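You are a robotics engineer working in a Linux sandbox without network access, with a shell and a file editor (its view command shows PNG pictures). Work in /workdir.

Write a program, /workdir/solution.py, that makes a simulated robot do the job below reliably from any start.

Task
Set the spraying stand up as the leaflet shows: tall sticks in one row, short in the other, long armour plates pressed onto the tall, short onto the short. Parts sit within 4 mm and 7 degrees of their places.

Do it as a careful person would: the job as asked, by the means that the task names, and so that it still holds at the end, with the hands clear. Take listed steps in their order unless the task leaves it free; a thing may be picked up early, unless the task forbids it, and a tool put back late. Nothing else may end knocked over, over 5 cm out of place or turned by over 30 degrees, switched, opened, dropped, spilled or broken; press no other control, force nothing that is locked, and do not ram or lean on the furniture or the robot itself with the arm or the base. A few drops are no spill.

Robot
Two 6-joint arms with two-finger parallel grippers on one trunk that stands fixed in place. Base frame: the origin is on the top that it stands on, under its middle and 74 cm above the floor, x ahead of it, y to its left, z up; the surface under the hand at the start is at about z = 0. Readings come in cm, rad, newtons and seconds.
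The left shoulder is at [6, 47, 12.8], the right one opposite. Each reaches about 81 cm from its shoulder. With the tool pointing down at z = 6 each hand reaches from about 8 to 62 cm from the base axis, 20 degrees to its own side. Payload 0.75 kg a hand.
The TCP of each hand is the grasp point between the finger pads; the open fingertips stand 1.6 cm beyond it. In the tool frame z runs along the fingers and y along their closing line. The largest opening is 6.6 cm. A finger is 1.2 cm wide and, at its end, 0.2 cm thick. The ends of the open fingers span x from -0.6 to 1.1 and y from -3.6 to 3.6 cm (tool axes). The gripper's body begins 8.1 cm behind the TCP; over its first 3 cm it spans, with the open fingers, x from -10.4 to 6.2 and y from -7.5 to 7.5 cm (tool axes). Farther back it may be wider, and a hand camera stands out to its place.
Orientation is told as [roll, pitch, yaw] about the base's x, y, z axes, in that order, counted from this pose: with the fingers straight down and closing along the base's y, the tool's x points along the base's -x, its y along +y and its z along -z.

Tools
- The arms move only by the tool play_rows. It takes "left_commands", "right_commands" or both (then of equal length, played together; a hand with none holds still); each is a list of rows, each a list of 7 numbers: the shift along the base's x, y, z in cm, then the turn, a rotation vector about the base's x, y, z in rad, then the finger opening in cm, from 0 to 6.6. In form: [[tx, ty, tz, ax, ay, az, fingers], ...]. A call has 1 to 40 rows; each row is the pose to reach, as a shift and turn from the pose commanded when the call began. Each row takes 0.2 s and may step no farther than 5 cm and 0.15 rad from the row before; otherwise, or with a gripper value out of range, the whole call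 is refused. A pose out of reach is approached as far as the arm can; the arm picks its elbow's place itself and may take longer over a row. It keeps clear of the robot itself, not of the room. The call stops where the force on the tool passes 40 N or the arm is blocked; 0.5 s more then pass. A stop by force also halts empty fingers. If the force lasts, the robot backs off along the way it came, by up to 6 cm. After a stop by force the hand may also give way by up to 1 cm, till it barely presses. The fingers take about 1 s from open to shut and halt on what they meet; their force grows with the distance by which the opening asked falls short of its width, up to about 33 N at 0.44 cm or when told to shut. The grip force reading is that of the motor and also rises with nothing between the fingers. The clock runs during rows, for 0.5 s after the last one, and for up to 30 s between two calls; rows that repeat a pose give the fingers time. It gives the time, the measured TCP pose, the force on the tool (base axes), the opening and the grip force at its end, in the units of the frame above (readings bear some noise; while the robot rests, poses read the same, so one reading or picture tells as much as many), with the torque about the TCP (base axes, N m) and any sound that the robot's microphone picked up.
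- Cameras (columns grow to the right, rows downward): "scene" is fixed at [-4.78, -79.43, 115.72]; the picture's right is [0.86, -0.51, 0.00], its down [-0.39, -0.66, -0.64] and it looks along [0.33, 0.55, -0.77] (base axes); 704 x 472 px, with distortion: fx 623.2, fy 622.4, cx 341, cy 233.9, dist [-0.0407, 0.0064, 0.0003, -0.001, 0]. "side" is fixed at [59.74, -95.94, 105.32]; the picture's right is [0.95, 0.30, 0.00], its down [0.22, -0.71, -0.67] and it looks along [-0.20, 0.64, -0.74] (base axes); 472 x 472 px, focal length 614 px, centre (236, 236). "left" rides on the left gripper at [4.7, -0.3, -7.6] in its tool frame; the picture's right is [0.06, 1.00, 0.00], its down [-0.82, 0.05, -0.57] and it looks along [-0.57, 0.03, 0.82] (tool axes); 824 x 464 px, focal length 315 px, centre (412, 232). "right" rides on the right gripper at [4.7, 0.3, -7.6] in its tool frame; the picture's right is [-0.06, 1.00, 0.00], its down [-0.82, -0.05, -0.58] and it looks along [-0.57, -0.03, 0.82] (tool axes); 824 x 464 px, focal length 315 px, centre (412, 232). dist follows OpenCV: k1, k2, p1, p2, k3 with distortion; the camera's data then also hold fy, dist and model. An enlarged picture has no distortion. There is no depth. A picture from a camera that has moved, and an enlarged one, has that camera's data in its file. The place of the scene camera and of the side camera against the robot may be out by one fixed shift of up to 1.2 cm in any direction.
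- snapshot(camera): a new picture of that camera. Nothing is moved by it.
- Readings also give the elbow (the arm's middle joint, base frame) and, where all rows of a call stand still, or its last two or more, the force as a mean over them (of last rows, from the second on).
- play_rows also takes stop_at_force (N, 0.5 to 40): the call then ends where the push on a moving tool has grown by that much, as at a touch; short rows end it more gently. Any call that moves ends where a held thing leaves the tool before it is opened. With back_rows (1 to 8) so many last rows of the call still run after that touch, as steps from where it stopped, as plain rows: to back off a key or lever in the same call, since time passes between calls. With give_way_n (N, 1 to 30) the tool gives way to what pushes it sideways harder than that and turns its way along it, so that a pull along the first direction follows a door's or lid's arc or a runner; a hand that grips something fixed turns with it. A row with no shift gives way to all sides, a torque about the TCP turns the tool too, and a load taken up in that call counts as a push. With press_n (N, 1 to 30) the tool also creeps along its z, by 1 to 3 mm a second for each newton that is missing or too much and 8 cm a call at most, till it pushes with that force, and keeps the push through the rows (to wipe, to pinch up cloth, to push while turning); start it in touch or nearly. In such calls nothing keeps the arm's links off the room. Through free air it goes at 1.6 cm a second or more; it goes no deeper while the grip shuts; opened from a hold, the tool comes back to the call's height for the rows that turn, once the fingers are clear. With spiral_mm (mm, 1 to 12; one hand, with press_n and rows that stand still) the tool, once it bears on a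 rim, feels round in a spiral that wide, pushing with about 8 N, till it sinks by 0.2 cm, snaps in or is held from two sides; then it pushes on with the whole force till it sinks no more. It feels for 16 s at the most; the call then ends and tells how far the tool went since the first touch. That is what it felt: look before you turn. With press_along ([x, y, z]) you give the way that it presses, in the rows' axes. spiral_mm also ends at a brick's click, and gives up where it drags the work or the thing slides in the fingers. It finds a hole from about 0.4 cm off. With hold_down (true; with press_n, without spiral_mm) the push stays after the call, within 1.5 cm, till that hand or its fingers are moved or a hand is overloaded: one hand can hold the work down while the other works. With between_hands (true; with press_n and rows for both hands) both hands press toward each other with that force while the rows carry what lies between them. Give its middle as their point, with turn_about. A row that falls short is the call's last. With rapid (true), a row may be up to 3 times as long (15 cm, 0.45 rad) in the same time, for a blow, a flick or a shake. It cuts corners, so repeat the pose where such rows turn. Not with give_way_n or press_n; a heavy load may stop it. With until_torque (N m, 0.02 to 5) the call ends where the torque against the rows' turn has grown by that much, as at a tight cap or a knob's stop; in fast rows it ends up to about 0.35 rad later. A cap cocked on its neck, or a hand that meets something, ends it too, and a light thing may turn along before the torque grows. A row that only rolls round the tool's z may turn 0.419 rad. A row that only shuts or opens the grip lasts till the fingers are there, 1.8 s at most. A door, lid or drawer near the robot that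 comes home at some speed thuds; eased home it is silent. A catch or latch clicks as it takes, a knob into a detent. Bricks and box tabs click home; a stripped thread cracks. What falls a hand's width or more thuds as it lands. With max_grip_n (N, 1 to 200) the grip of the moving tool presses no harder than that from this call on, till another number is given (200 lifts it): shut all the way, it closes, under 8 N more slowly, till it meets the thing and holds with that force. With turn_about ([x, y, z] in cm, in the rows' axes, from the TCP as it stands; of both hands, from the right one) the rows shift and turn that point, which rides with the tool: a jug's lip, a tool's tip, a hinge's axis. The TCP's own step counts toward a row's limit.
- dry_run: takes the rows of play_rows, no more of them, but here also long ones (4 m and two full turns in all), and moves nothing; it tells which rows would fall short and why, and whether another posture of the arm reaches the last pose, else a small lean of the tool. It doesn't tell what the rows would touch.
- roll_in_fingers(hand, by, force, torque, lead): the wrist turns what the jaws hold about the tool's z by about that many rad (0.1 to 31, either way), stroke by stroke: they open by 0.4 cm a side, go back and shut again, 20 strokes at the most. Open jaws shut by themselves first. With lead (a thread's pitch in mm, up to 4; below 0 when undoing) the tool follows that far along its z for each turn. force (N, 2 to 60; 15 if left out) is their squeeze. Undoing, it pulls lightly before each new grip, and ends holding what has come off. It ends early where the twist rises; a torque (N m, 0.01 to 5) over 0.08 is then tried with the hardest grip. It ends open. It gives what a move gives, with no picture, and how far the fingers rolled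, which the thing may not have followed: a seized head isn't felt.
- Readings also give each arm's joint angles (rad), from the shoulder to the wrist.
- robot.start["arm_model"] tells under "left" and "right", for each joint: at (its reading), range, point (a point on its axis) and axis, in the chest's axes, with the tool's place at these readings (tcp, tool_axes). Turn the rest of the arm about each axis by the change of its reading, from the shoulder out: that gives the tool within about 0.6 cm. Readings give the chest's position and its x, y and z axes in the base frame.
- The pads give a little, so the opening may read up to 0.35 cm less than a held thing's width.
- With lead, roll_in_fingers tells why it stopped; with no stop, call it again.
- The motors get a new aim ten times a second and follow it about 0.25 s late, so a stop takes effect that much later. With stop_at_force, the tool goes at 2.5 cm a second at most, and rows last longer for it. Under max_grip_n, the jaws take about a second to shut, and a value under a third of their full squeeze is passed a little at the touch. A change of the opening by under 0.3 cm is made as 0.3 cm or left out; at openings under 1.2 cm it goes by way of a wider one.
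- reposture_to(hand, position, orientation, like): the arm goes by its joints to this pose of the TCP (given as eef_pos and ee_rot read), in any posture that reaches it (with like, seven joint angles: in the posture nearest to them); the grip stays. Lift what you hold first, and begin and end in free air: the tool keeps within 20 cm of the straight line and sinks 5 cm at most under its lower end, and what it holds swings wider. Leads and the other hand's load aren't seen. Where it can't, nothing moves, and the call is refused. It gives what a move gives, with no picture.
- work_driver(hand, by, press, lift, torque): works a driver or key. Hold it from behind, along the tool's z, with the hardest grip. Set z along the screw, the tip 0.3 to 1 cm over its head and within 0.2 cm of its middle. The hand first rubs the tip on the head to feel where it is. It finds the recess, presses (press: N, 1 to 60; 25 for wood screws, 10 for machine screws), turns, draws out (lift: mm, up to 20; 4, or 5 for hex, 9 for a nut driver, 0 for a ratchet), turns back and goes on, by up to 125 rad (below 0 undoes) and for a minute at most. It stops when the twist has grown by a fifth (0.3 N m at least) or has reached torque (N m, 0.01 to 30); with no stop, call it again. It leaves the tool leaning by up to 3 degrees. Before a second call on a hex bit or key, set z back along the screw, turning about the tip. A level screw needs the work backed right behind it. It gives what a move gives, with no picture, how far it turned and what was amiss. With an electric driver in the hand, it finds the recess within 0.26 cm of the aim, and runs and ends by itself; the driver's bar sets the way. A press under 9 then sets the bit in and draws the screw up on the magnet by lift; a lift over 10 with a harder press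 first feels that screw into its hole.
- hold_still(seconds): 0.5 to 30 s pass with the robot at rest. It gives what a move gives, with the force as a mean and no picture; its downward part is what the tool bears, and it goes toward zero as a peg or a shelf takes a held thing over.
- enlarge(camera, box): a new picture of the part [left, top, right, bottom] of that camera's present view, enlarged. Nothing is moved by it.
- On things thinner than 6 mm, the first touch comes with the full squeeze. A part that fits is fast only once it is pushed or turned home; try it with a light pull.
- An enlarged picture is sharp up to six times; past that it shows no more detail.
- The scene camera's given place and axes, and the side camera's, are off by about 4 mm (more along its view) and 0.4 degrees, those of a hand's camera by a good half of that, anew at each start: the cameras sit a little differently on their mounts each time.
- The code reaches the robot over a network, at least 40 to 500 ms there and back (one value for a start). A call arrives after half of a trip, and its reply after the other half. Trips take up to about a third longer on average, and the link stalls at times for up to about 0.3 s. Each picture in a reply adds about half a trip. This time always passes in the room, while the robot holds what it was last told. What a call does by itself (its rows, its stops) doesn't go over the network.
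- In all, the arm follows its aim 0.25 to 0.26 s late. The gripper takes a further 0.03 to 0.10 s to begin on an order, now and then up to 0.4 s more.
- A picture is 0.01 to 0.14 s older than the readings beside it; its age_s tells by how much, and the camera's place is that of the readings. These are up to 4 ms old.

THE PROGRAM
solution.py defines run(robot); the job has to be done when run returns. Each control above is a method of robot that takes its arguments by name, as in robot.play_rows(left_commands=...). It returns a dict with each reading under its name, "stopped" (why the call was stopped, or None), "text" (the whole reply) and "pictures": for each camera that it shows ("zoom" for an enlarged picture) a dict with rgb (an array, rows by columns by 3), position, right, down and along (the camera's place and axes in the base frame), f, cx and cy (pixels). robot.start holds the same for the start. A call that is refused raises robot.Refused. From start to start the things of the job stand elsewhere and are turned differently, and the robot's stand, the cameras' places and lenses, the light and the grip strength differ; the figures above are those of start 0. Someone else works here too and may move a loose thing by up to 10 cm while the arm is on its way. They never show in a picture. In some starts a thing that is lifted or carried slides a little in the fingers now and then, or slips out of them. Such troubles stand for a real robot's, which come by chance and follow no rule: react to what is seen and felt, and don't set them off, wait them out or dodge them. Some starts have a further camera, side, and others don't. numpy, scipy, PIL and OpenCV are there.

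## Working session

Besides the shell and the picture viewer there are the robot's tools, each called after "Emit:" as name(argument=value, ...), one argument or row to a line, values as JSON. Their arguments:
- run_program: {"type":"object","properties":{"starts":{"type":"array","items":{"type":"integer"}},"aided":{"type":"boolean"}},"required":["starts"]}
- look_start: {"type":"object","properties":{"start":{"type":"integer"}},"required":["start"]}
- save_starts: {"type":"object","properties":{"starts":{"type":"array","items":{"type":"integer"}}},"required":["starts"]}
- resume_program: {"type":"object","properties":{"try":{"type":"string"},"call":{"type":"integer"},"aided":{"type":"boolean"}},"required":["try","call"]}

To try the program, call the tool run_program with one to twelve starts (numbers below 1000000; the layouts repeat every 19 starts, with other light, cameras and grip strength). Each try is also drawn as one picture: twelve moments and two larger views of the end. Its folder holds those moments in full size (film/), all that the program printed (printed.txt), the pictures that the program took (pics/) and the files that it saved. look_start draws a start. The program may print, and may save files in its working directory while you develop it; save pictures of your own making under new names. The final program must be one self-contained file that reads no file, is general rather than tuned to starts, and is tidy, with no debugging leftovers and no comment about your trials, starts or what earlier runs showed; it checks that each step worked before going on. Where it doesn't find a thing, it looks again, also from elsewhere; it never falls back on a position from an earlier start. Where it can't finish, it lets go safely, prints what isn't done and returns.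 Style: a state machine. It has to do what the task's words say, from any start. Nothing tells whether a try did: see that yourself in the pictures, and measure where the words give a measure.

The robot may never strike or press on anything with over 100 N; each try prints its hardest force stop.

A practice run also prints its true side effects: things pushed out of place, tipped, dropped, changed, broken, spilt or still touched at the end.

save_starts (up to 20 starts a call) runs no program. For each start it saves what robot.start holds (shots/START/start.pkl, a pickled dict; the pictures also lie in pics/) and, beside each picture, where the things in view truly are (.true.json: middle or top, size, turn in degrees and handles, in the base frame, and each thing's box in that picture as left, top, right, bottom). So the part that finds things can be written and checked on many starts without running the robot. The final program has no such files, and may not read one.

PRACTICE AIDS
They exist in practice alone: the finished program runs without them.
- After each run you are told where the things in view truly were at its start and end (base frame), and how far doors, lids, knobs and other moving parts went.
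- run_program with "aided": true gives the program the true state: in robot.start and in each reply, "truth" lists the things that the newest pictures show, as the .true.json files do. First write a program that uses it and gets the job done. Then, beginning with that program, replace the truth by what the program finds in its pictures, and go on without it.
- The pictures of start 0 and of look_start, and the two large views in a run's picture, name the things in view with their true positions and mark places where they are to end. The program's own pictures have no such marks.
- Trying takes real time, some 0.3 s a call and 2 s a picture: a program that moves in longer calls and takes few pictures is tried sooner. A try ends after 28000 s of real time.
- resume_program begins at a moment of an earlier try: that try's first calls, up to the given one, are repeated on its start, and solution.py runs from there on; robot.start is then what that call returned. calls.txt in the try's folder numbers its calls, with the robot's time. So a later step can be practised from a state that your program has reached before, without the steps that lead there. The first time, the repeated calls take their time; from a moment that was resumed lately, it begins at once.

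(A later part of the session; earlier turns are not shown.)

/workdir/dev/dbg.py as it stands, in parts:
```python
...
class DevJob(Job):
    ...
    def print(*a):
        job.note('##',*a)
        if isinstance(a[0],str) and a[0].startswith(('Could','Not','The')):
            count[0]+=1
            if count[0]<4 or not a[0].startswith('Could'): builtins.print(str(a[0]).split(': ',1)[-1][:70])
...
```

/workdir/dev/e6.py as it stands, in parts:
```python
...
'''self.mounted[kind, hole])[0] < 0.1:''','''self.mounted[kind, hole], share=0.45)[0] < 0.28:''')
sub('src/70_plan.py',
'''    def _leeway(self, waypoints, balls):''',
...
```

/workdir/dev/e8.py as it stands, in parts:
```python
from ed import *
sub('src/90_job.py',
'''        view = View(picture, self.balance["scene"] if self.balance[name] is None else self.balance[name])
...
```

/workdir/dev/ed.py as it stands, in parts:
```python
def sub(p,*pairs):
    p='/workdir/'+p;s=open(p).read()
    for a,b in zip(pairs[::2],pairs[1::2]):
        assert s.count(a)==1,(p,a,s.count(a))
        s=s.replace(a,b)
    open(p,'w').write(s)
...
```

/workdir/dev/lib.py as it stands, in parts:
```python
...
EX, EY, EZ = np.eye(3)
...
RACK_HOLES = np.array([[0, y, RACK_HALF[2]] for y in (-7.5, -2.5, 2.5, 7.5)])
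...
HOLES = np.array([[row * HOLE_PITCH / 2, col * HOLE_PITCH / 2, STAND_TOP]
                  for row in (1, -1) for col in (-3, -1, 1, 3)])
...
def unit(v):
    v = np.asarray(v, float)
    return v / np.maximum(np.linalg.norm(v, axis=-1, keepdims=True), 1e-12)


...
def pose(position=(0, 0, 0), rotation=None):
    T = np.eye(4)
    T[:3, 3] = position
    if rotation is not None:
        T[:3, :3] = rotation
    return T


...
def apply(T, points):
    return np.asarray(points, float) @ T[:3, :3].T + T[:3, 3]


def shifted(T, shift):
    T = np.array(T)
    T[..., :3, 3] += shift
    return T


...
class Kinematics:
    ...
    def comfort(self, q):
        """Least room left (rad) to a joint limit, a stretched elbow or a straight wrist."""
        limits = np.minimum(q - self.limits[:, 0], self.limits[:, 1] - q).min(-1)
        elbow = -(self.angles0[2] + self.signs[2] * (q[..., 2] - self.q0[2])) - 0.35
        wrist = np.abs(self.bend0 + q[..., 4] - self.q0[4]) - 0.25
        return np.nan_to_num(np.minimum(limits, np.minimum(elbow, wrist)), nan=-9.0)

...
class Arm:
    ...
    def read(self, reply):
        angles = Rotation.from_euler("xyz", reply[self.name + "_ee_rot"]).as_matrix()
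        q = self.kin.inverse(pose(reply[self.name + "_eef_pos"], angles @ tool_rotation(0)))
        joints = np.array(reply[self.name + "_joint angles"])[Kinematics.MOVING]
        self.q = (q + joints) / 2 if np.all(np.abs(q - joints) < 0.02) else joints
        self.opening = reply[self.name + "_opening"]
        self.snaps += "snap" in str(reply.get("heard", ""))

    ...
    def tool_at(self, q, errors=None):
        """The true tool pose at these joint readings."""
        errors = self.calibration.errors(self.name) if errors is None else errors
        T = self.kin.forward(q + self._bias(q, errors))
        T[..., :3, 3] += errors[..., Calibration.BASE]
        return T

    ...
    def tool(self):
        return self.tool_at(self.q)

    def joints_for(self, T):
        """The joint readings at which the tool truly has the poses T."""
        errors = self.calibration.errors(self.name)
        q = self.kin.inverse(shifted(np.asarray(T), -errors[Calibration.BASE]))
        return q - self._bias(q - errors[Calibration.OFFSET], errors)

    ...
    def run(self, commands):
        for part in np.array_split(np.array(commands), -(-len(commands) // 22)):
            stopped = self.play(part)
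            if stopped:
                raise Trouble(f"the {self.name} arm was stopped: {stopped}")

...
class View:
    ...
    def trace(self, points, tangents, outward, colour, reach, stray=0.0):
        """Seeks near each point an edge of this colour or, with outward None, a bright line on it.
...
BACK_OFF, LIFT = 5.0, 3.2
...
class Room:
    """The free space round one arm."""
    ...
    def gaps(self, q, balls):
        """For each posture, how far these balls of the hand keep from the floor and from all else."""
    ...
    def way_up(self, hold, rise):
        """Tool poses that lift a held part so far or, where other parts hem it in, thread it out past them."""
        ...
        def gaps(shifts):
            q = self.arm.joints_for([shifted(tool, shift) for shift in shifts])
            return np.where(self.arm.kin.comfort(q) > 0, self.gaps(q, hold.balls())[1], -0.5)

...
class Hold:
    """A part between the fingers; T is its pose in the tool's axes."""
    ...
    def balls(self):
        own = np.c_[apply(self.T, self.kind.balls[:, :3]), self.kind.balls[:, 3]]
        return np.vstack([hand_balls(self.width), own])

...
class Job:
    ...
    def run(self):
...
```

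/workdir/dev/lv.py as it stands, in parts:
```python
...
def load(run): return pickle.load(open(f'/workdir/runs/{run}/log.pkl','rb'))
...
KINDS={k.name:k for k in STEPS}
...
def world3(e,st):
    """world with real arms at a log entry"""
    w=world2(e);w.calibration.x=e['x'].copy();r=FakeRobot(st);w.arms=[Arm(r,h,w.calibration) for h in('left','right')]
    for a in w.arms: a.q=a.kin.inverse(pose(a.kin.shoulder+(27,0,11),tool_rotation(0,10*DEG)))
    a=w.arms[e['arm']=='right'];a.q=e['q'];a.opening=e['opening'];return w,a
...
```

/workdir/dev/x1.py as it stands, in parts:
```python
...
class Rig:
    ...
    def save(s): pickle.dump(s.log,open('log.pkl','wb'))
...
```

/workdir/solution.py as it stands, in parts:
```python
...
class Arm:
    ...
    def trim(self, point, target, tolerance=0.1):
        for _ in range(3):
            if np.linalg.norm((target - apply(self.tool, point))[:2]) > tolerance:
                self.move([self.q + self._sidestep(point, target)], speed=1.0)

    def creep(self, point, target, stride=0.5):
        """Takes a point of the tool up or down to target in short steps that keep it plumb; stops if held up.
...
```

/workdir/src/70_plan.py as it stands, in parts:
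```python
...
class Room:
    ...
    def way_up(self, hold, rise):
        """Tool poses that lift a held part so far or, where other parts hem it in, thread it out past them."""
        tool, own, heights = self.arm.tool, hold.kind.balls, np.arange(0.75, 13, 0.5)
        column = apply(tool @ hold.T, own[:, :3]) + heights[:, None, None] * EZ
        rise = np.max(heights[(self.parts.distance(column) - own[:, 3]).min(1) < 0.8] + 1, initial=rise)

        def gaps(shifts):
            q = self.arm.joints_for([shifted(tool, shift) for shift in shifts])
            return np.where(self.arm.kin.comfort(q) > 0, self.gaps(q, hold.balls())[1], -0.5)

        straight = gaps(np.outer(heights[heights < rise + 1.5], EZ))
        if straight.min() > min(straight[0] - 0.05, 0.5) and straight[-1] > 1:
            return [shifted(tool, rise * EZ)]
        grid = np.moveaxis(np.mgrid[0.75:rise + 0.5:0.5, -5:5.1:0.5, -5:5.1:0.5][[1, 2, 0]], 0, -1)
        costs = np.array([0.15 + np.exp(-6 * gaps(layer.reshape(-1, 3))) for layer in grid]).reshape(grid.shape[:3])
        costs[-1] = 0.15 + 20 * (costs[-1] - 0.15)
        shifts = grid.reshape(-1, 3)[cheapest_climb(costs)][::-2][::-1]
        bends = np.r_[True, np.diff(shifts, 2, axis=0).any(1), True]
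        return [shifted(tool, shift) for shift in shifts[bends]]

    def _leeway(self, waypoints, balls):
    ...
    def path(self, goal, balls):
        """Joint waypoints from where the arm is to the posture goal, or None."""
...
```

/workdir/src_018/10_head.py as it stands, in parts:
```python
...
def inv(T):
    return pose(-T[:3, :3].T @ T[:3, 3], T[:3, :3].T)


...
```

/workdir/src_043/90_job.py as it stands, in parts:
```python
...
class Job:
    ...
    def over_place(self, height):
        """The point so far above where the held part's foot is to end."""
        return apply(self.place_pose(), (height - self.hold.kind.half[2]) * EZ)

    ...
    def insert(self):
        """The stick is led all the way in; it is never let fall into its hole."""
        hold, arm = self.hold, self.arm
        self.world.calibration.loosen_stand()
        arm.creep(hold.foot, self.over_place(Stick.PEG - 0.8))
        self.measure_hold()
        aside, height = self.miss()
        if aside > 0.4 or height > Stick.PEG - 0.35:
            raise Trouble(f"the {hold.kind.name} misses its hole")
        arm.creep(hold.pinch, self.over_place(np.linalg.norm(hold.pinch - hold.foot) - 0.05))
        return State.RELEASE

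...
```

```bash
cd /workdir/dev && cat > wu2.py <<'E'
from lv import *
def setup(run,i):
    L=load(run);e,n=L[i],L[i+1]
    w,a=world3(e,int(run.split('start')[1]));k=KINDS[n['hold'][0]]
    h=Hold.__new__(Hold);h.arm,h.kind,h.T,h.width=a,k,n['hold'][1],n['hold'][2]
    P=e['target'][1];w.loose=[p for p in w.loose if np.linalg.norm(p.T[:3,3]-P[:3,3])>0.3]
    Q=n['tool']@h.T;P=pose(P[:3,3],Q[:3,:3]);a.q=a.joints_for(P@inv(h.T));return w,a,h,P
for run,i in(('043_start163',116),('041_start139',132),('041_start142',142),('043_start166',129)):
    w,a,h,P=setup(run,i);room=Room(w,a);S=inv(w.calibration.stand)
    print(run,(S@P)[:3,3],(S@P)[:3,2],'tool',(S@a.tool)[:3,2],(S@a.tool)[:3,1],[(k.name[0]+k.name[-1],j) for k,j in w.mounted],[(p.kind.name,p.centre) for p in w.loose if np.linalg.norm(p.centre-P[:3,3])<9])
    W=room.way_up(h,LIFT);print([x[:3,3]-a.tool[:3,3] for x in W])
    sh=np.outer(np.arange(0.75,10.5,1),EZ);q=a.joints_for([shifted(a.tool,s) for s in sh]);print(a.kin.comfort(q),room.gaps(q,h.balls())[1])
E
python wu2.py
```

```text
043_start163 [0.07 5.83 3.79] [ 0.93  0.36 -0.01] tool [ 0.15  0.07 -0.99] [-0.36  0.93  0.01] [('tk', 0), ('tk', 1), ('tk', 2), ('tk', 3), ('le', 1), ('le', 0), ('le', 2), ('le', 3), ('sk', 7), ('sk', 6), ('sk', 5)] []
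[array([0.  , 0.  , 1.25]), array([ 0.  ,  0.  , 10.25])]
[0.5  0.49 0.47 0.44 0.42 0.39 0.36 0.33 0.29 0.25] [-0.58 -0.17 -0.19 -0.   -0.   -0.   -0.62 -0.89  0.11  1.11]
041_start139 [ 1.38 -0.47  3.8 ] [ 0.83  0.56 -0.01] tool [ 0.73  0.29 -0.62] [-0.54  0.8  -0.26] [('tk', 0), ('tk', 3), ('tk', 2), ('tk', 1), ('le', 2), ('le', 1), ('le', 0), ('le', 3), ('sk', 7), ('sk', 6), ('sk', 4), ('se', 7), ('se', 6), ('se', 4)] []
[array([0.  , 0.  , 1.25]), array([ 0.  ,  0.  , 10.25])]
[0.3  0.32 0.33 0.34 0.34 0.32 0.3  0.28 0.25 0.23] [-0.33 -0.15  0.46  0.46  0.46  0.35 -0.65 -0.85  0.15  1.15]
041_start142 [ 1.75 -9.04  3.83] [ 0.91 -0.42  0.01] tool [-0.29  0.15 -0.94] [0.42 0.91 0.02] [('tk', 0), ('tk', 3), ('tk', 2), ('tk', 1), ('le', 2), ('le', 1), ('le', 0), ('le', 3), ('sk', 7), ('sk', 6), ('sk', 5), ('se', 7), ('se', 5)] []
[array([0.  , 0.  , 1.25]), array([ 0.  ,  0.  , 10.25])]
[0.56 0.57 0.58 0.57 0.55 0.52 0.5  0.47 0.44 0.41] [-0.11 -0.11 -0.11 -0.11 -0.11 -0.11 -0.69 -0.81  0.18  1.18]
043_start166 [ 0.93 -5.46  3.83] [ 0.23 -0.97 -0.  ] tool [ 0.53 -0.04 -0.84] [0.83 0.2  0.52] [('tk', 0), ('tk', 1), ('tk', 2), ('tk', 3), ('le', 1), ('le', 0), ('le', 2), ('le', 3), ('sk', 7), ('sk', 6), ('sk', 4), ('se', 6), ('se', 7)] []
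[array([0.  , 0.  , 1.25]), array([ 0.  ,  0.  , 10.25])]
[0.34 0.33 0.31 0.28 0.26 0.23 0.2  0.16 0.12 0.07] [-0.11 -0.11 -0.11 -0.11 -0.11 -0.11 -0.41 -0.41  0.2   1.19]
```

```bash
cd /workdir/dev && cat > wu3.py <<'E'
exec(open('wu2.py').read().split('for run,i')[0])
w,a,h,P=setup('041_start139',132);room=Room(w,a)
for z in(1.25,4.25,7.25):
    sh=np.array([(x,y,z) for x in np.arange(-5,2.1,1) for y in np.arange(-5,2.1,1)]);q=a.joints_for([shifted(a.tool,s) for s in sh])
    print(z);print(np.c_[room.gaps(q,h.balls())[1].reshape(8,8),a.kin.comfort(q).reshape(8,8)])
E
python wu3.py; sed -n 1,40p ../src/50_things.py
```

```text
1.25
[[ 3.    3.    3.    3.    3.    3.    3.    3.   -0.2   0.04  0.18  0.26  0.31  0.36  0.4   0.43]
 [ 3.    3.    3.    3.    3.    3.    3.    3.   -0.31  0.01  0.16  0.25  0.3   0.35  0.39  0.43]
 [  nan  3.    3.    3.    3.    3.    3.    3.   -9.   -0.02  0.14  0.24  0.3   0.34  0.38  0.42]
 [  nan  3.    3.    3.    3.    3.    3.    3.   -9.   -0.07  0.11  0.23  0.28  0.33  0.37  0.41]
 [  nan  3.    3.    3.    3.    3.    3.    3.   -9.   -0.12  0.07  0.21  0.27  0.32  0.36  0.4 ]
 [  nan  3.    3.    3.    3.    3.    3.    3.   -9.   -0.2   0.04  0.18  0.26  0.31  0.35  0.39]
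 [  nan   nan  3.    3.    3.    3.    3.    3.   -9.   -9.   -0.01  0.14  0.25  0.3   0.34  0.38]
 [  nan   nan  3.    3.    3.    3.    3.    3.   -9.   -9.   -0.07  0.11  0.23  0.28  0.33  0.37]]
4.25
[[  nan  3.    3.    3.    3.    3.    3.    3.   -9.   -0.03  0.13  0.25  0.35  0.39  0.44  0.47]
 [  nan  3.    3.    3.    3.    3.    3.    3.   -9.   -0.07  0.11  0.23  0.33  0.39  0.43  0.47]
 [  nan  3.    3.    3.    3.    3.    3.    3.   -9.   -0.11  0.08  0.21  0.32  0.38  0.42  0.46]
 [  nan  3.    3.    3.    3.    3.    3.    3.   -9.   -0.17  0.05  0.19  0.29  0.37  0.41  0.45]
 [  nan  3.    3.    3.    3.    3.    3.    3.   -9.   -0.29  0.01  0.16  0.27  0.36  0.4   0.44]
 [  nan   nan  3.    3.    3.    3.    3.    3.   -9.   -9.   -0.04  0.13  0.24  0.34  0.39  0.43]
 [  nan   nan  3.    3.    3.    3.    3.    3.   -9.   -9.   -0.09  0.09  0.22  0.32  0.38  0.42]
 [  nan   nan  3.    3.    3.    3.    3.    3.   -9.   -9.   -0.17  0.05  0.18  0.29  0.36  0.41]]
7.25
[[  nan  3.    3.    3.    3.    3.    3.    3.   -9.   -0.17  0.05  0.19  0.3   0.39  0.47  0.51]
 [  nan  3.    3.    3.    3.    3.    3.    3.   -9.   -0.24  0.02  0.17  0.28  0.37  0.46  0.5 ]
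 [  nan   nan  3.    3.    3.    3.    3.    3.   -9.   -9.   -0.01  0.14  0.26  0.36  0.44  0.49]
 [  nan   nan  3.    3.    3.    3.    3.    3.   -9.   -9.   -0.05  0.11  0.24  0.34  0.42  0.48]
 [  nan   nan  3.    3.    3.    3.    3.    3.   -9.   -9.   -0.1   0.08  0.21  0.31  0.4   0.47]
 [  nan   nan  3.    3.    3.    3.    3.    3.   -9.   -9.   -0.18  0.04  0.18  0.29  0.38  0.46]
 [  nan   nan   nan  3.    3.    3.    3.    3.   -9.   -9.   -9.   -0.    0.15  0.26  0.36  0.44]
 [  nan   nan   nan  3.    3.    3.    3.    3.   -9.   -9.   -9.   -0.05  0.11  0.23  0.33  0.42]]
# ------------------------------------------------------------------- things

STEEP, PLUMB = np.cos(45 * DEG), np.cos(8 * DEG)


def enter_box(origin, rays, half):
    """How far along each ray a box is entered, inf for a miss; all in the box's axes."""
    rays = np.where(np.abs(rays) < 1e-9, 1e-9, rays)
    a, b = (-half - origin) / rays, (half - origin) / rays
    near, far = np.minimum(a, b).max(-1), np.maximum(a, b).min(-1)
    return np.where((near <= far) & (near > 0), near, np.inf)


class Solids:
    """Boxes, each a pose and half sizes, to keep clear of and to hide things."""
    FAR = 7.0

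    def __init__(self, boxes):
        self.boxes = [(T, np.asarray(half, float)) for T, half in boxes]

    def distance(self, points):
        """From each point to the nearest box, up to FAR; negative inside."""
        flat = points.reshape(-1, 3)
        low, high = flat.min(0) - self.FAR, flat.max(0) + self.FAR
        nearest = np.full(len(flat), self.FAR)
        for T, half in self.boxes:
            extent = np.abs(T[:3, :3]) @ half
            if np.all(T[:3, 3] + extent > low) and np.all(T[:3, 3] - extent < high):
                x, y, z = np.abs(T[:3, :3].T @ (flat - T[:3, 3]).T) - half[:, None]
                outside = np.sqrt(np.maximum(x, 0) ** 2 + np.maximum(y, 0) ** 2 + np.maximum(z, 0) ** 2)
                nearest = np.minimum(nearest, outside + np.minimum(np.maximum(np.maximum(x, y), z), 0))
        return nearest.reshape(points.shape[:-1])

    def hit(self, origin, rays):
        return np.min([enter_box((origin - T[:3, 3]) @ T[:3, :3], rays @ T[:3, :3], half)
                       for T, half in self.boxes], 0)

    def height(self, points):
        """The height of the topmost surface at these places."""
        return 50 - self.hit(points * [1, 1, 0] + 50 * EZ, -EZ)
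```

```bash
cd /workdir/dev && python - <<'E'
from ed import *
sub('src/50_things.py','low, high = flat.min(0) - self.FAR, flat.max(0) + self.FAR','low, high = np.fmin.reduce(flat) - self.FAR, np.fmax.reduce(flat) + self.FAR')
sub('src/70_plan.py','self.gaps(q, hold.balls())[1], -0.5)','self.gaps(q, hold.balls())[1], -1.0)')
E
cd .. && dev/build.sh && cd dev && OMP_NUM_THREADS=1 python wu.py 043 041 037 036 > /tmp/wu.txt; wc -l /tmp/wu.txt; head -90 /tmp/wu.txt
```

```text
16 /tmp/wu.txt
443 time 0.09517743463709984 0.028714654138879366
43 163 112 short stick [44.  5.  4.] | [0.  0.  3.2] -0.3 -0.0 -0.0 | [-4.   0.5 10.2] 7 1.1 s -0.3 -0.0 1.9
43 163 116 short stick [42.  7.  4.] | [0.  0.  3.2] -0.7 0.0 -0.0 | [-2.5 -0.5 10.2] 5 1.1 s -0.6 -0.0 2.1
43 165 81 tall stick [36.  5.  4.] | [0.  0.  3.2] 0.5 0.8 0.7 | [0.  0.5 3.2] 3 0.3 s 0.5 0.7 1.2
43 166 129 short stick [42. -5.  4.] | [-1.5  0.   3.2] -0.1 -0.1 1.4 | [-1.5  0.  10.2] 4 1.1 s -0.1 -0.1 2.2
41 137 157 short stick [ 44. -12.   4.] | [0.  0.  3.2] -0.2 -0.2 -0.2 | [-4.5  0.  10.2] 6 1.1 s -0.2 -0.2 2.1
41 138 148 short stick [34. -5.  4.] | [0.  1.5 3.2] -0.4 -0.4 1.1 | [0.  0.  6.8] 1 0.0 s -0.4 -0.4 1.4
41 139 132 short stick [38. -1.  4.] | [0.  0.  3.2] -0.3 0.5 0.5 | [-3.5  0.  10.2] 5 1.0 s -0.3 0.3 2.1
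41 140 151 short stick [38.  1.  4.] | [-0.8 -1.3  3.2] 0.4 0.4 1.0 | [ 0.  -1.5  7.2] 3 0.7 s 0.4 0.4 2.0
41 141 146 short stick [ 41. -12.   4.] | [-1.5  0.   3.2] 0.6 0.8 1.5 | [-1.5  0.  10.2] 6 1.1 s 0.6 0.6 1.9
41 142 142 short stick [39. -9.  4.] | [ 0.  -3.   3.2] -0.1 -0.1 0.8 | [ 0.5 -3.  10.2] 5 0.9 s -0.1 -0.1 2.1
41 145 132 short stick [38. -3.  4.] | [-3.   0.   3.2] 0.0 0.1 1.5 | [-3.  -0.5 10.2] 7 1.0 s 0.1 0.1 2.0
41 146 140 short stick [39.  5.  4.] | [-1.3  0.8  3.2] -0.1 0.7 0.8 | [-4.5  0.5 10.2] 8 1.0 s -0.1 0.7 2.1
41 147 143 short stick [38.  4.  4.] | [0.  1.5 3.2] 0.2 0.2 0.9 | [0.  1.5 7.2] 5 0.7 s 0.2 0.2 2.0
37 0 59 tall stick [ 53. -15.   1.] | [-0.8 -1.3  3.2] -0.1 0.3 1.2 | [ 0.  -1.   3.2] 3 0.3 s -0.1 0.3 0.9
37 7 42 tall stick [51.  6.  1.] | [0.8 1.3 3.2] 0.4 0.6 1.7 | [0.  0.5 3.2] 3 0.3 s 0.4 1.0 1.0
```

```bash
cd /workdir/dev && python - <<'E'
from ed import *
sub('src/70_plan.py','''        if straight.min() > min(straight[0] - 0.05, 0.5) and straight[-1] > 1:
''','''        if straight.min() > 0.2 and straight[-1] > 1:
''','''        bends = np.r_[True, np.diff(shifts, 2, axis=0).any(1), True]
        return [shifted(tool, shift) for shift in shifts[bends]]
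''','''        bends = np.flatnonzero(np.diff(shifts, 2, axis=0).any(1)) + 1
        return [shifted(tool, shift) for shift in shifts[[0, *bends, -1]]]
''')
E
cd .. && dev/build.sh && cd dev && OMP_NUM_THREADS=1 python wu.py 043 041 037 036 > /tmp/wu.txt; wc -l /tmp/wu.txt; head -90 /tmp/wu.txt
cat > rel2.py <<'E'
from lv import *
import glob,re,os
rows=[]
for d in sorted(glob.glob('/workdir/runs/03[4-7]*')+glob.glob('/workdir/runs/04[13]*')):
    run=os.path.basename(d)
    try: C=pickle.load(open(d+'/calls.pkl','rb'));L=load(run)
    except Exception: continue
    for l in open(d+'/trace.txt'):
        m=re.match(r'INSERT>RELEASE call (\d+)-(\d+) look (\d+)',l)
        if not m: continue
        a,b,k=int(m[1]),int(m[2]),int(m[3])
        if b>=len(C): continue
        e=L[k-1];w,arm=world3(e,int(run.split('start')[1]));h=e['arm'];kind=KINDS[e['hold'][0]];HT=e['hold'][1]
        j=e['call']-2;jj=b-1
        while C[jj][0]!='play_rows': jj-=1
        r=C[jj][2]
        if not r.get('truth'): continue
        ql=[]
        for rr in(C[j][2],r): arm.read(rr);ql.append(arm.q)
        T0=arm.tool_at(e['q']);T1=arm.tool_at(e['q']+ql[1]-ql[0])
        pinch=apply(HT,apply(inv(HT),Hold.PADS[:3,3])*EZ);p0,p1=apply(T0,pinch),apply(T1,pinch)
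        holes=np.vstack([apply(w.calibration.stand,HOLES)]+[apply(x,RACK_HOLES) for x in w.racks.values()]);H=holes[np.linalg.norm(holes[:,:2]-p1[:2],axis=1).argmin()]
        P=np.array(r[h+'_eef_pos']);s0=min([t for t in r['truth'] if 'stick' in t['name']],key=lambda t:np.linalg.norm(np.array(t['centre'][:2])-P[:2]))
        s1=[t for t in C[j][2]['truth'] if 'stick' in t['name']];s1=min(s1,key=lambda t:np.linalg.norm(np.array(t['centre'][:2])-P[:2])) if s1 else s0
        out=unit((H-arm.kin.shoulder)*[1,1,0])
        rows.append((s0['tilt'],np.linalg.norm((p1-H)[:2]),(p1-H)@out,(p1-H)@np.cross(EZ,out),p1[2]-H[2],np.degrees(np.arccos((T1@HT)[2,2])),s1['tilt'],np.linalg.norm((p0-H)[:2]),(p1-p0)@out,(p1-p0)[2],jj-j-1,s0['centre'][2],run=='043_start163' and b==345))
A=np.array(rows,float);np.save('/tmp/rel.npy',A)
for t in range(5):
    m=A[:,0]==t
    if m.any(): print(t,m.sum(),A[m].mean(0)[1:-2],A[m].std(0)[1:4])
print(A[A[:,-1]>0]);print(A[A[:,0]>=3][:,:-1])
E
python rel2.py
```

```text
23 /tmp/wu.txt
443 time 0.09129393665838995 0.03493065166688665
43 162 75 tall stick [ 46. -15.   1.] | [0.  0.  3.2] 0.1 0.1 1.4 | [0.  0.5 3.2] 3 0.3 s 0.1 0.1 1.6
43 163 112 short stick [44.  5.  4.] | [0.  0.  3.2] -0.3 -0.0 -0.0 | [-4.   0.5 10.2] 7 0.9 s -0.3 -0.0 1.9
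43 163 116 short stick [42.  7.  4.] | [0.  0.  3.2] -0.7 0.0 -0.0 | [-2.5 -0.5 10.2] 5 0.9 s -0.6 -0.0 2.1
43 164 64 tall stick [38. 14.  1.] | [0.  0.  3.2] 0.1 0.1 1.4 | [0.5 0.  3.2] 3 0.3 s 0.1 0.1 1.5
43 165 81 tall stick [36.  5.  4.] | [0.  0.  3.2] 0.5 0.8 0.7 | [0.  0.5 3.2] 3 0.3 s 0.5 0.7 1.2
43 166 129 short stick [42. -5.  4.] | [-1.5  0.   3.2] -0.1 -0.1 1.4 | [-1.5  0.  10.2] 4 0.9 s -0.1 -0.1 2.2
41 136 13 short plate [ 45. -15.   1.] | [0.  0.  3.2] 0.1 0.1 1.5 | [0.  0.5 3.2] 3 0.3 s 0.1 0.1 1.7
41 137 157 short stick [ 44. -12.   4.] | [0.  0.  3.2] -0.2 -0.2 -0.2 | [-4.5  0.  10.2] 6 1.0 s -0.2 -0.2 2.1
41 138 148 short stick [34. -5.  4.] | [0.  1.5 3.2] -0.4 -0.4 1.1 | [0.  1.5 6.8] 3 0.7 s -0.4 -0.4 1.9
41 139 132 short stick [38. -1.  4.] | [0.  0.  3.2] -0.3 0.5 0.5 | [-3.5  0.  10.2] 5 1.0 s -0.3 0.3 2.1
41 140 151 short stick [38.  1.  4.] | [-0.8 -1.3  3.2] 0.4 0.4 1.0 | [ 0.  -1.5  7.2] 3 0.7 s 0.4 0.4 2.0
41 141 146 short stick [ 41. -12.   4.] | [-1.5  0.   3.2] 0.6 0.8 1.5 | [-1.5  0.  10.2] 6 1.0 s 0.6 0.6 1.9
41 142 142 short stick [39. -9.  4.] | [ 0.  -3.   3.2] -0.1 -0.1 0.8 | [ 0.5 -3.  10.2] 5 0.9 s -0.1 -0.1 2.1
41 145 132 short stick [38. -3.  4.] | [-3.   0.   3.2] 0.0 0.1 1.5 | [-3.  -0.5 10.2] 7 1.0 s 0.1 0.1 2.0
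41 146 140 short stick [39.  5.  4.] | [-1.3  0.8  3.2] -0.1 0.7 0.8 | [-4.5  0.5 10.2] 8 1.0 s -0.1 0.7 2.1
41 147 143 short stick [38.  4.  4.] | [0.  1.5 3.2] 0.2 0.2 0.9 | [0.  1.5 7.2] 5 0.8 s 0.2 0.2 2.0
37 0 59 tall stick [ 53. -15.   1.] | [-0.8 -1.3  3.2] -0.1 0.3 1.2 | [ 0.  -1.   3.2] 3 0.3 s -0.1 0.3 0.9
37 3 46 short plate [ 45. -14.   1.] | [0.  0.  3.2] 0.1 0.1 1.3 | [0.  0.5 3.2] 3 0.3 s 0.1 0.1 1.6
37 7 42 tall stick [51.  6.  1.] | [0.8 1.3 3.2] 0.4 0.6 1.7 | [0.  0.5 3.2] 3 0.3 s 0.4 1.0 1.0
36 3 46 short plate [ 45. -14.   2.] | [0.  0.  3.2] 0.1 0.1 1.6 | [0.  0.5 3.2] 3 0.3 s 0.1 0.1 1.3
36 5 59 tall stick [49.  1.  1.] | [0.  0.  3.2] 0.0 0.1 0.5 | [0.5 0.  3.2] 4 0.3 s 0.0 0.1 0.8
36 6 43 tall stick [48. 10.  1.] | [0.  0.  3.2] -0.0 -0.0 1.3 | [-0.5  0.   3.2] 3 0.3 s -0.0 -0.0 1.5
0 51 [ 0.07 -0.    0.01  4.26  0.87  1.1   0.12  0.07 -0.66  1.45] [0.04 0.07 0.04]
1 218 [ 0.1   0.01  0.01  3.93  1.04  1.2   0.12  0.06 -0.65  1.49] [0.05 0.09 0.07]
2 110 [ 0.16  0.04  0.04  4.17  1.44  1.6   0.16  0.11 -0.65  1.65] [0.06 0.14 0.09]
3 32 [ 0.24  0.13  0.04  4.34  1.69  1.56  0.16  0.2  -0.64  2.12] [0.08 0.2  0.07]
[[ 3.    0.25  0.24 -0.08  2.38  0.1   1.    0.07  0.17 -0.22  1.    5.    1.  ]]
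[[ 3.    0.22  0.18  0.13  4.83  2.32  3.    0.29 -0.04 -0.71  2.    6.5 ]
 [ 3.    0.37  0.35  0.12  5.29  2.21  0.    0.1   0.43 -0.56  2.    6.5 ]
 [ 3.    0.26  0.24  0.08  5.61  1.47  2.    0.27  0.02 -0.61  2.    6.5 ]
 [ 3.    0.2  -0.08  0.18  2.56  1.64  3.    0.18 -0.03 -0.74  2.    5.1 ]
 [ 3.    0.27  0.27  0.01  5.35  1.06  0.    0.02  0.28 -0.79  2.    6.5 ]
 [ 3.    0.1   0.08  0.05  2.4   2.09  6.    0.29 -0.21 -0.63  2.    5.  ]
 [ 3.    0.34 -0.34 -0.01  5.46  0.17  1.    0.16 -0.18 -0.84  1.    6.5 ]
 [ 3.    0.39  0.39 -0.02  4.56  4.39  2.    0.21  0.6  -0.59  4.    6.5 ]
 [ 3.    0.12  0.11 -0.06  2.19  1.34  1.    0.08  0.13 -0.82  2.    5.  ]
 [ 3.    0.1  -0.05  0.08  2.35  0.69  2.    0.09  0.02 -0.86  2.    5.  ]
 [ 3.    0.19 -0.12  0.14  4.48  2.06  4.    0.34  0.21 -0.5   2.    6.5 ]
 [ 3.    0.27 -0.27  0.01  5.42  0.76  2.    0.23 -0.04 -0.54  1.    6.5 ]
 [ 3.    0.34  0.33  0.09  5.41  2.24  0.    0.14  0.47 -0.8   4.    6.5 ]
 [ 3.    0.3   0.3  -0.04  5.6   2.32  1.    0.17  0.46 -0.47  2.    6.1 ]
 [ 3.    0.25  0.25  0.03  5.47  1.82  1.    0.11  0.36 -0.61  3.    6.5 ]
 [ 3.    0.35  0.35 -0.03  5.54  1.82  2.    0.28  0.62 -0.5   4.    6.5 ]
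 [ 3.    0.23  0.22 -0.04  5.21  2.76  2.    0.3   0.51 -0.4   3.    6.5 ]
 [ 3.    0.22  0.2   0.1   4.35  1.83  2.    0.13  0.18 -0.71  2.    6.5 ]
 [ 3.    0.32  0.32  0.03  5.35  0.95  0.    0.02  0.31 -0.9   2.    6.5 ]
 [ 3.    0.25  0.24  0.07  2.3   1.71  2.    0.11  0.17 -0.4   1.    5.  ]
 [ 3.    0.06 -0.05 -0.02  2.03  1.68  2.    0.1   0.04 -0.69  2.    5.  ]
 [ 3.    0.19  0.19 -0.    4.47  0.94  0.    0.01  0.19 -0.81  3.    6.5 ]
 [ 5.    0.26  0.22 -0.13  3.03  1.09  5.    0.27 -0.02 -0.1   2.    5.4 ]
 [ 3.    0.29  0.26  0.14  5.55  2.6   2.    0.19  0.2  -0.62  3.    6.5 ]
 [ 3.    0.34  0.34  0.    5.57  4.03  3.    0.39  0.73 -0.82  3.    6.5 ]
 [ 3.    0.09 -0.07  0.06  2.41  1.03  2.    0.04 -0.05 -0.51  1.    5.  ]
 [ 3.    0.24 -0.21  0.11  5.43  1.28  2.    0.16 -0.13 -0.66  1.    6.5 ]
 [ 3.    0.14  0.13 -0.04  2.42  1.5   0.    0.07  0.2  -0.74  2.    5.  ]
 [ 3.    0.3  -0.29  0.08  5.52  0.05  0.    0.11 -0.19 -0.5   1.    6.5 ]
 [ 3.    0.25  0.24 -0.08  2.38  0.1   1.    0.07  0.17 -0.22  1.    5.  ]
 [ 3.    0.25  0.22  0.11  5.14  2.6   1.    0.18  0.4  -0.74  2.    6.5 ]
 [ 3.    0.26  0.25  0.09  5.61  1.37  0.    0.07  0.32 -0.39  2.    6.5 ]
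 [ 3.    0.21  0.21  0.02  2.55  1.13  1.    0.08  0.2  -0.89  2.    5.  ]]
```

```bash
cd /workdir/dev && python - <<'E'
from ed import *
sub('src/90_job.py','''        """The stick is led all the way in; it is never let fall into its hole."""
''','''        """The stick is led all the way in and set plumb, so that it neither falls nor springs when it is let go."""
''','''        arm.creep(hold.pinch, self.over_place(np.linalg.norm(hold.pinch - hold.foot) - 0.05))
''','''        target = self.over_place(np.linalg.norm(hold.pinch - hold.foot) - 0.05)
        arm.creep(hold.pinch, target)
        arm.trim(hold.pinch, target, tolerance=0.14)
''')
E
cd .. && dev/build.sh && awk 'length>120{print FILENAME": "FNR}' solution.py; cd dev && python unused.py; cd .. && dev/build.sh dev/dbg.py dev/fault2.py && cp -r src src_044
```

```text
end_on {'eye', 'T'}
def orient
def choose
def shove
def approach
def carry
def align
def set_down
def lay_aside
def release
def thumb
def inspect
def recover
def finish
```

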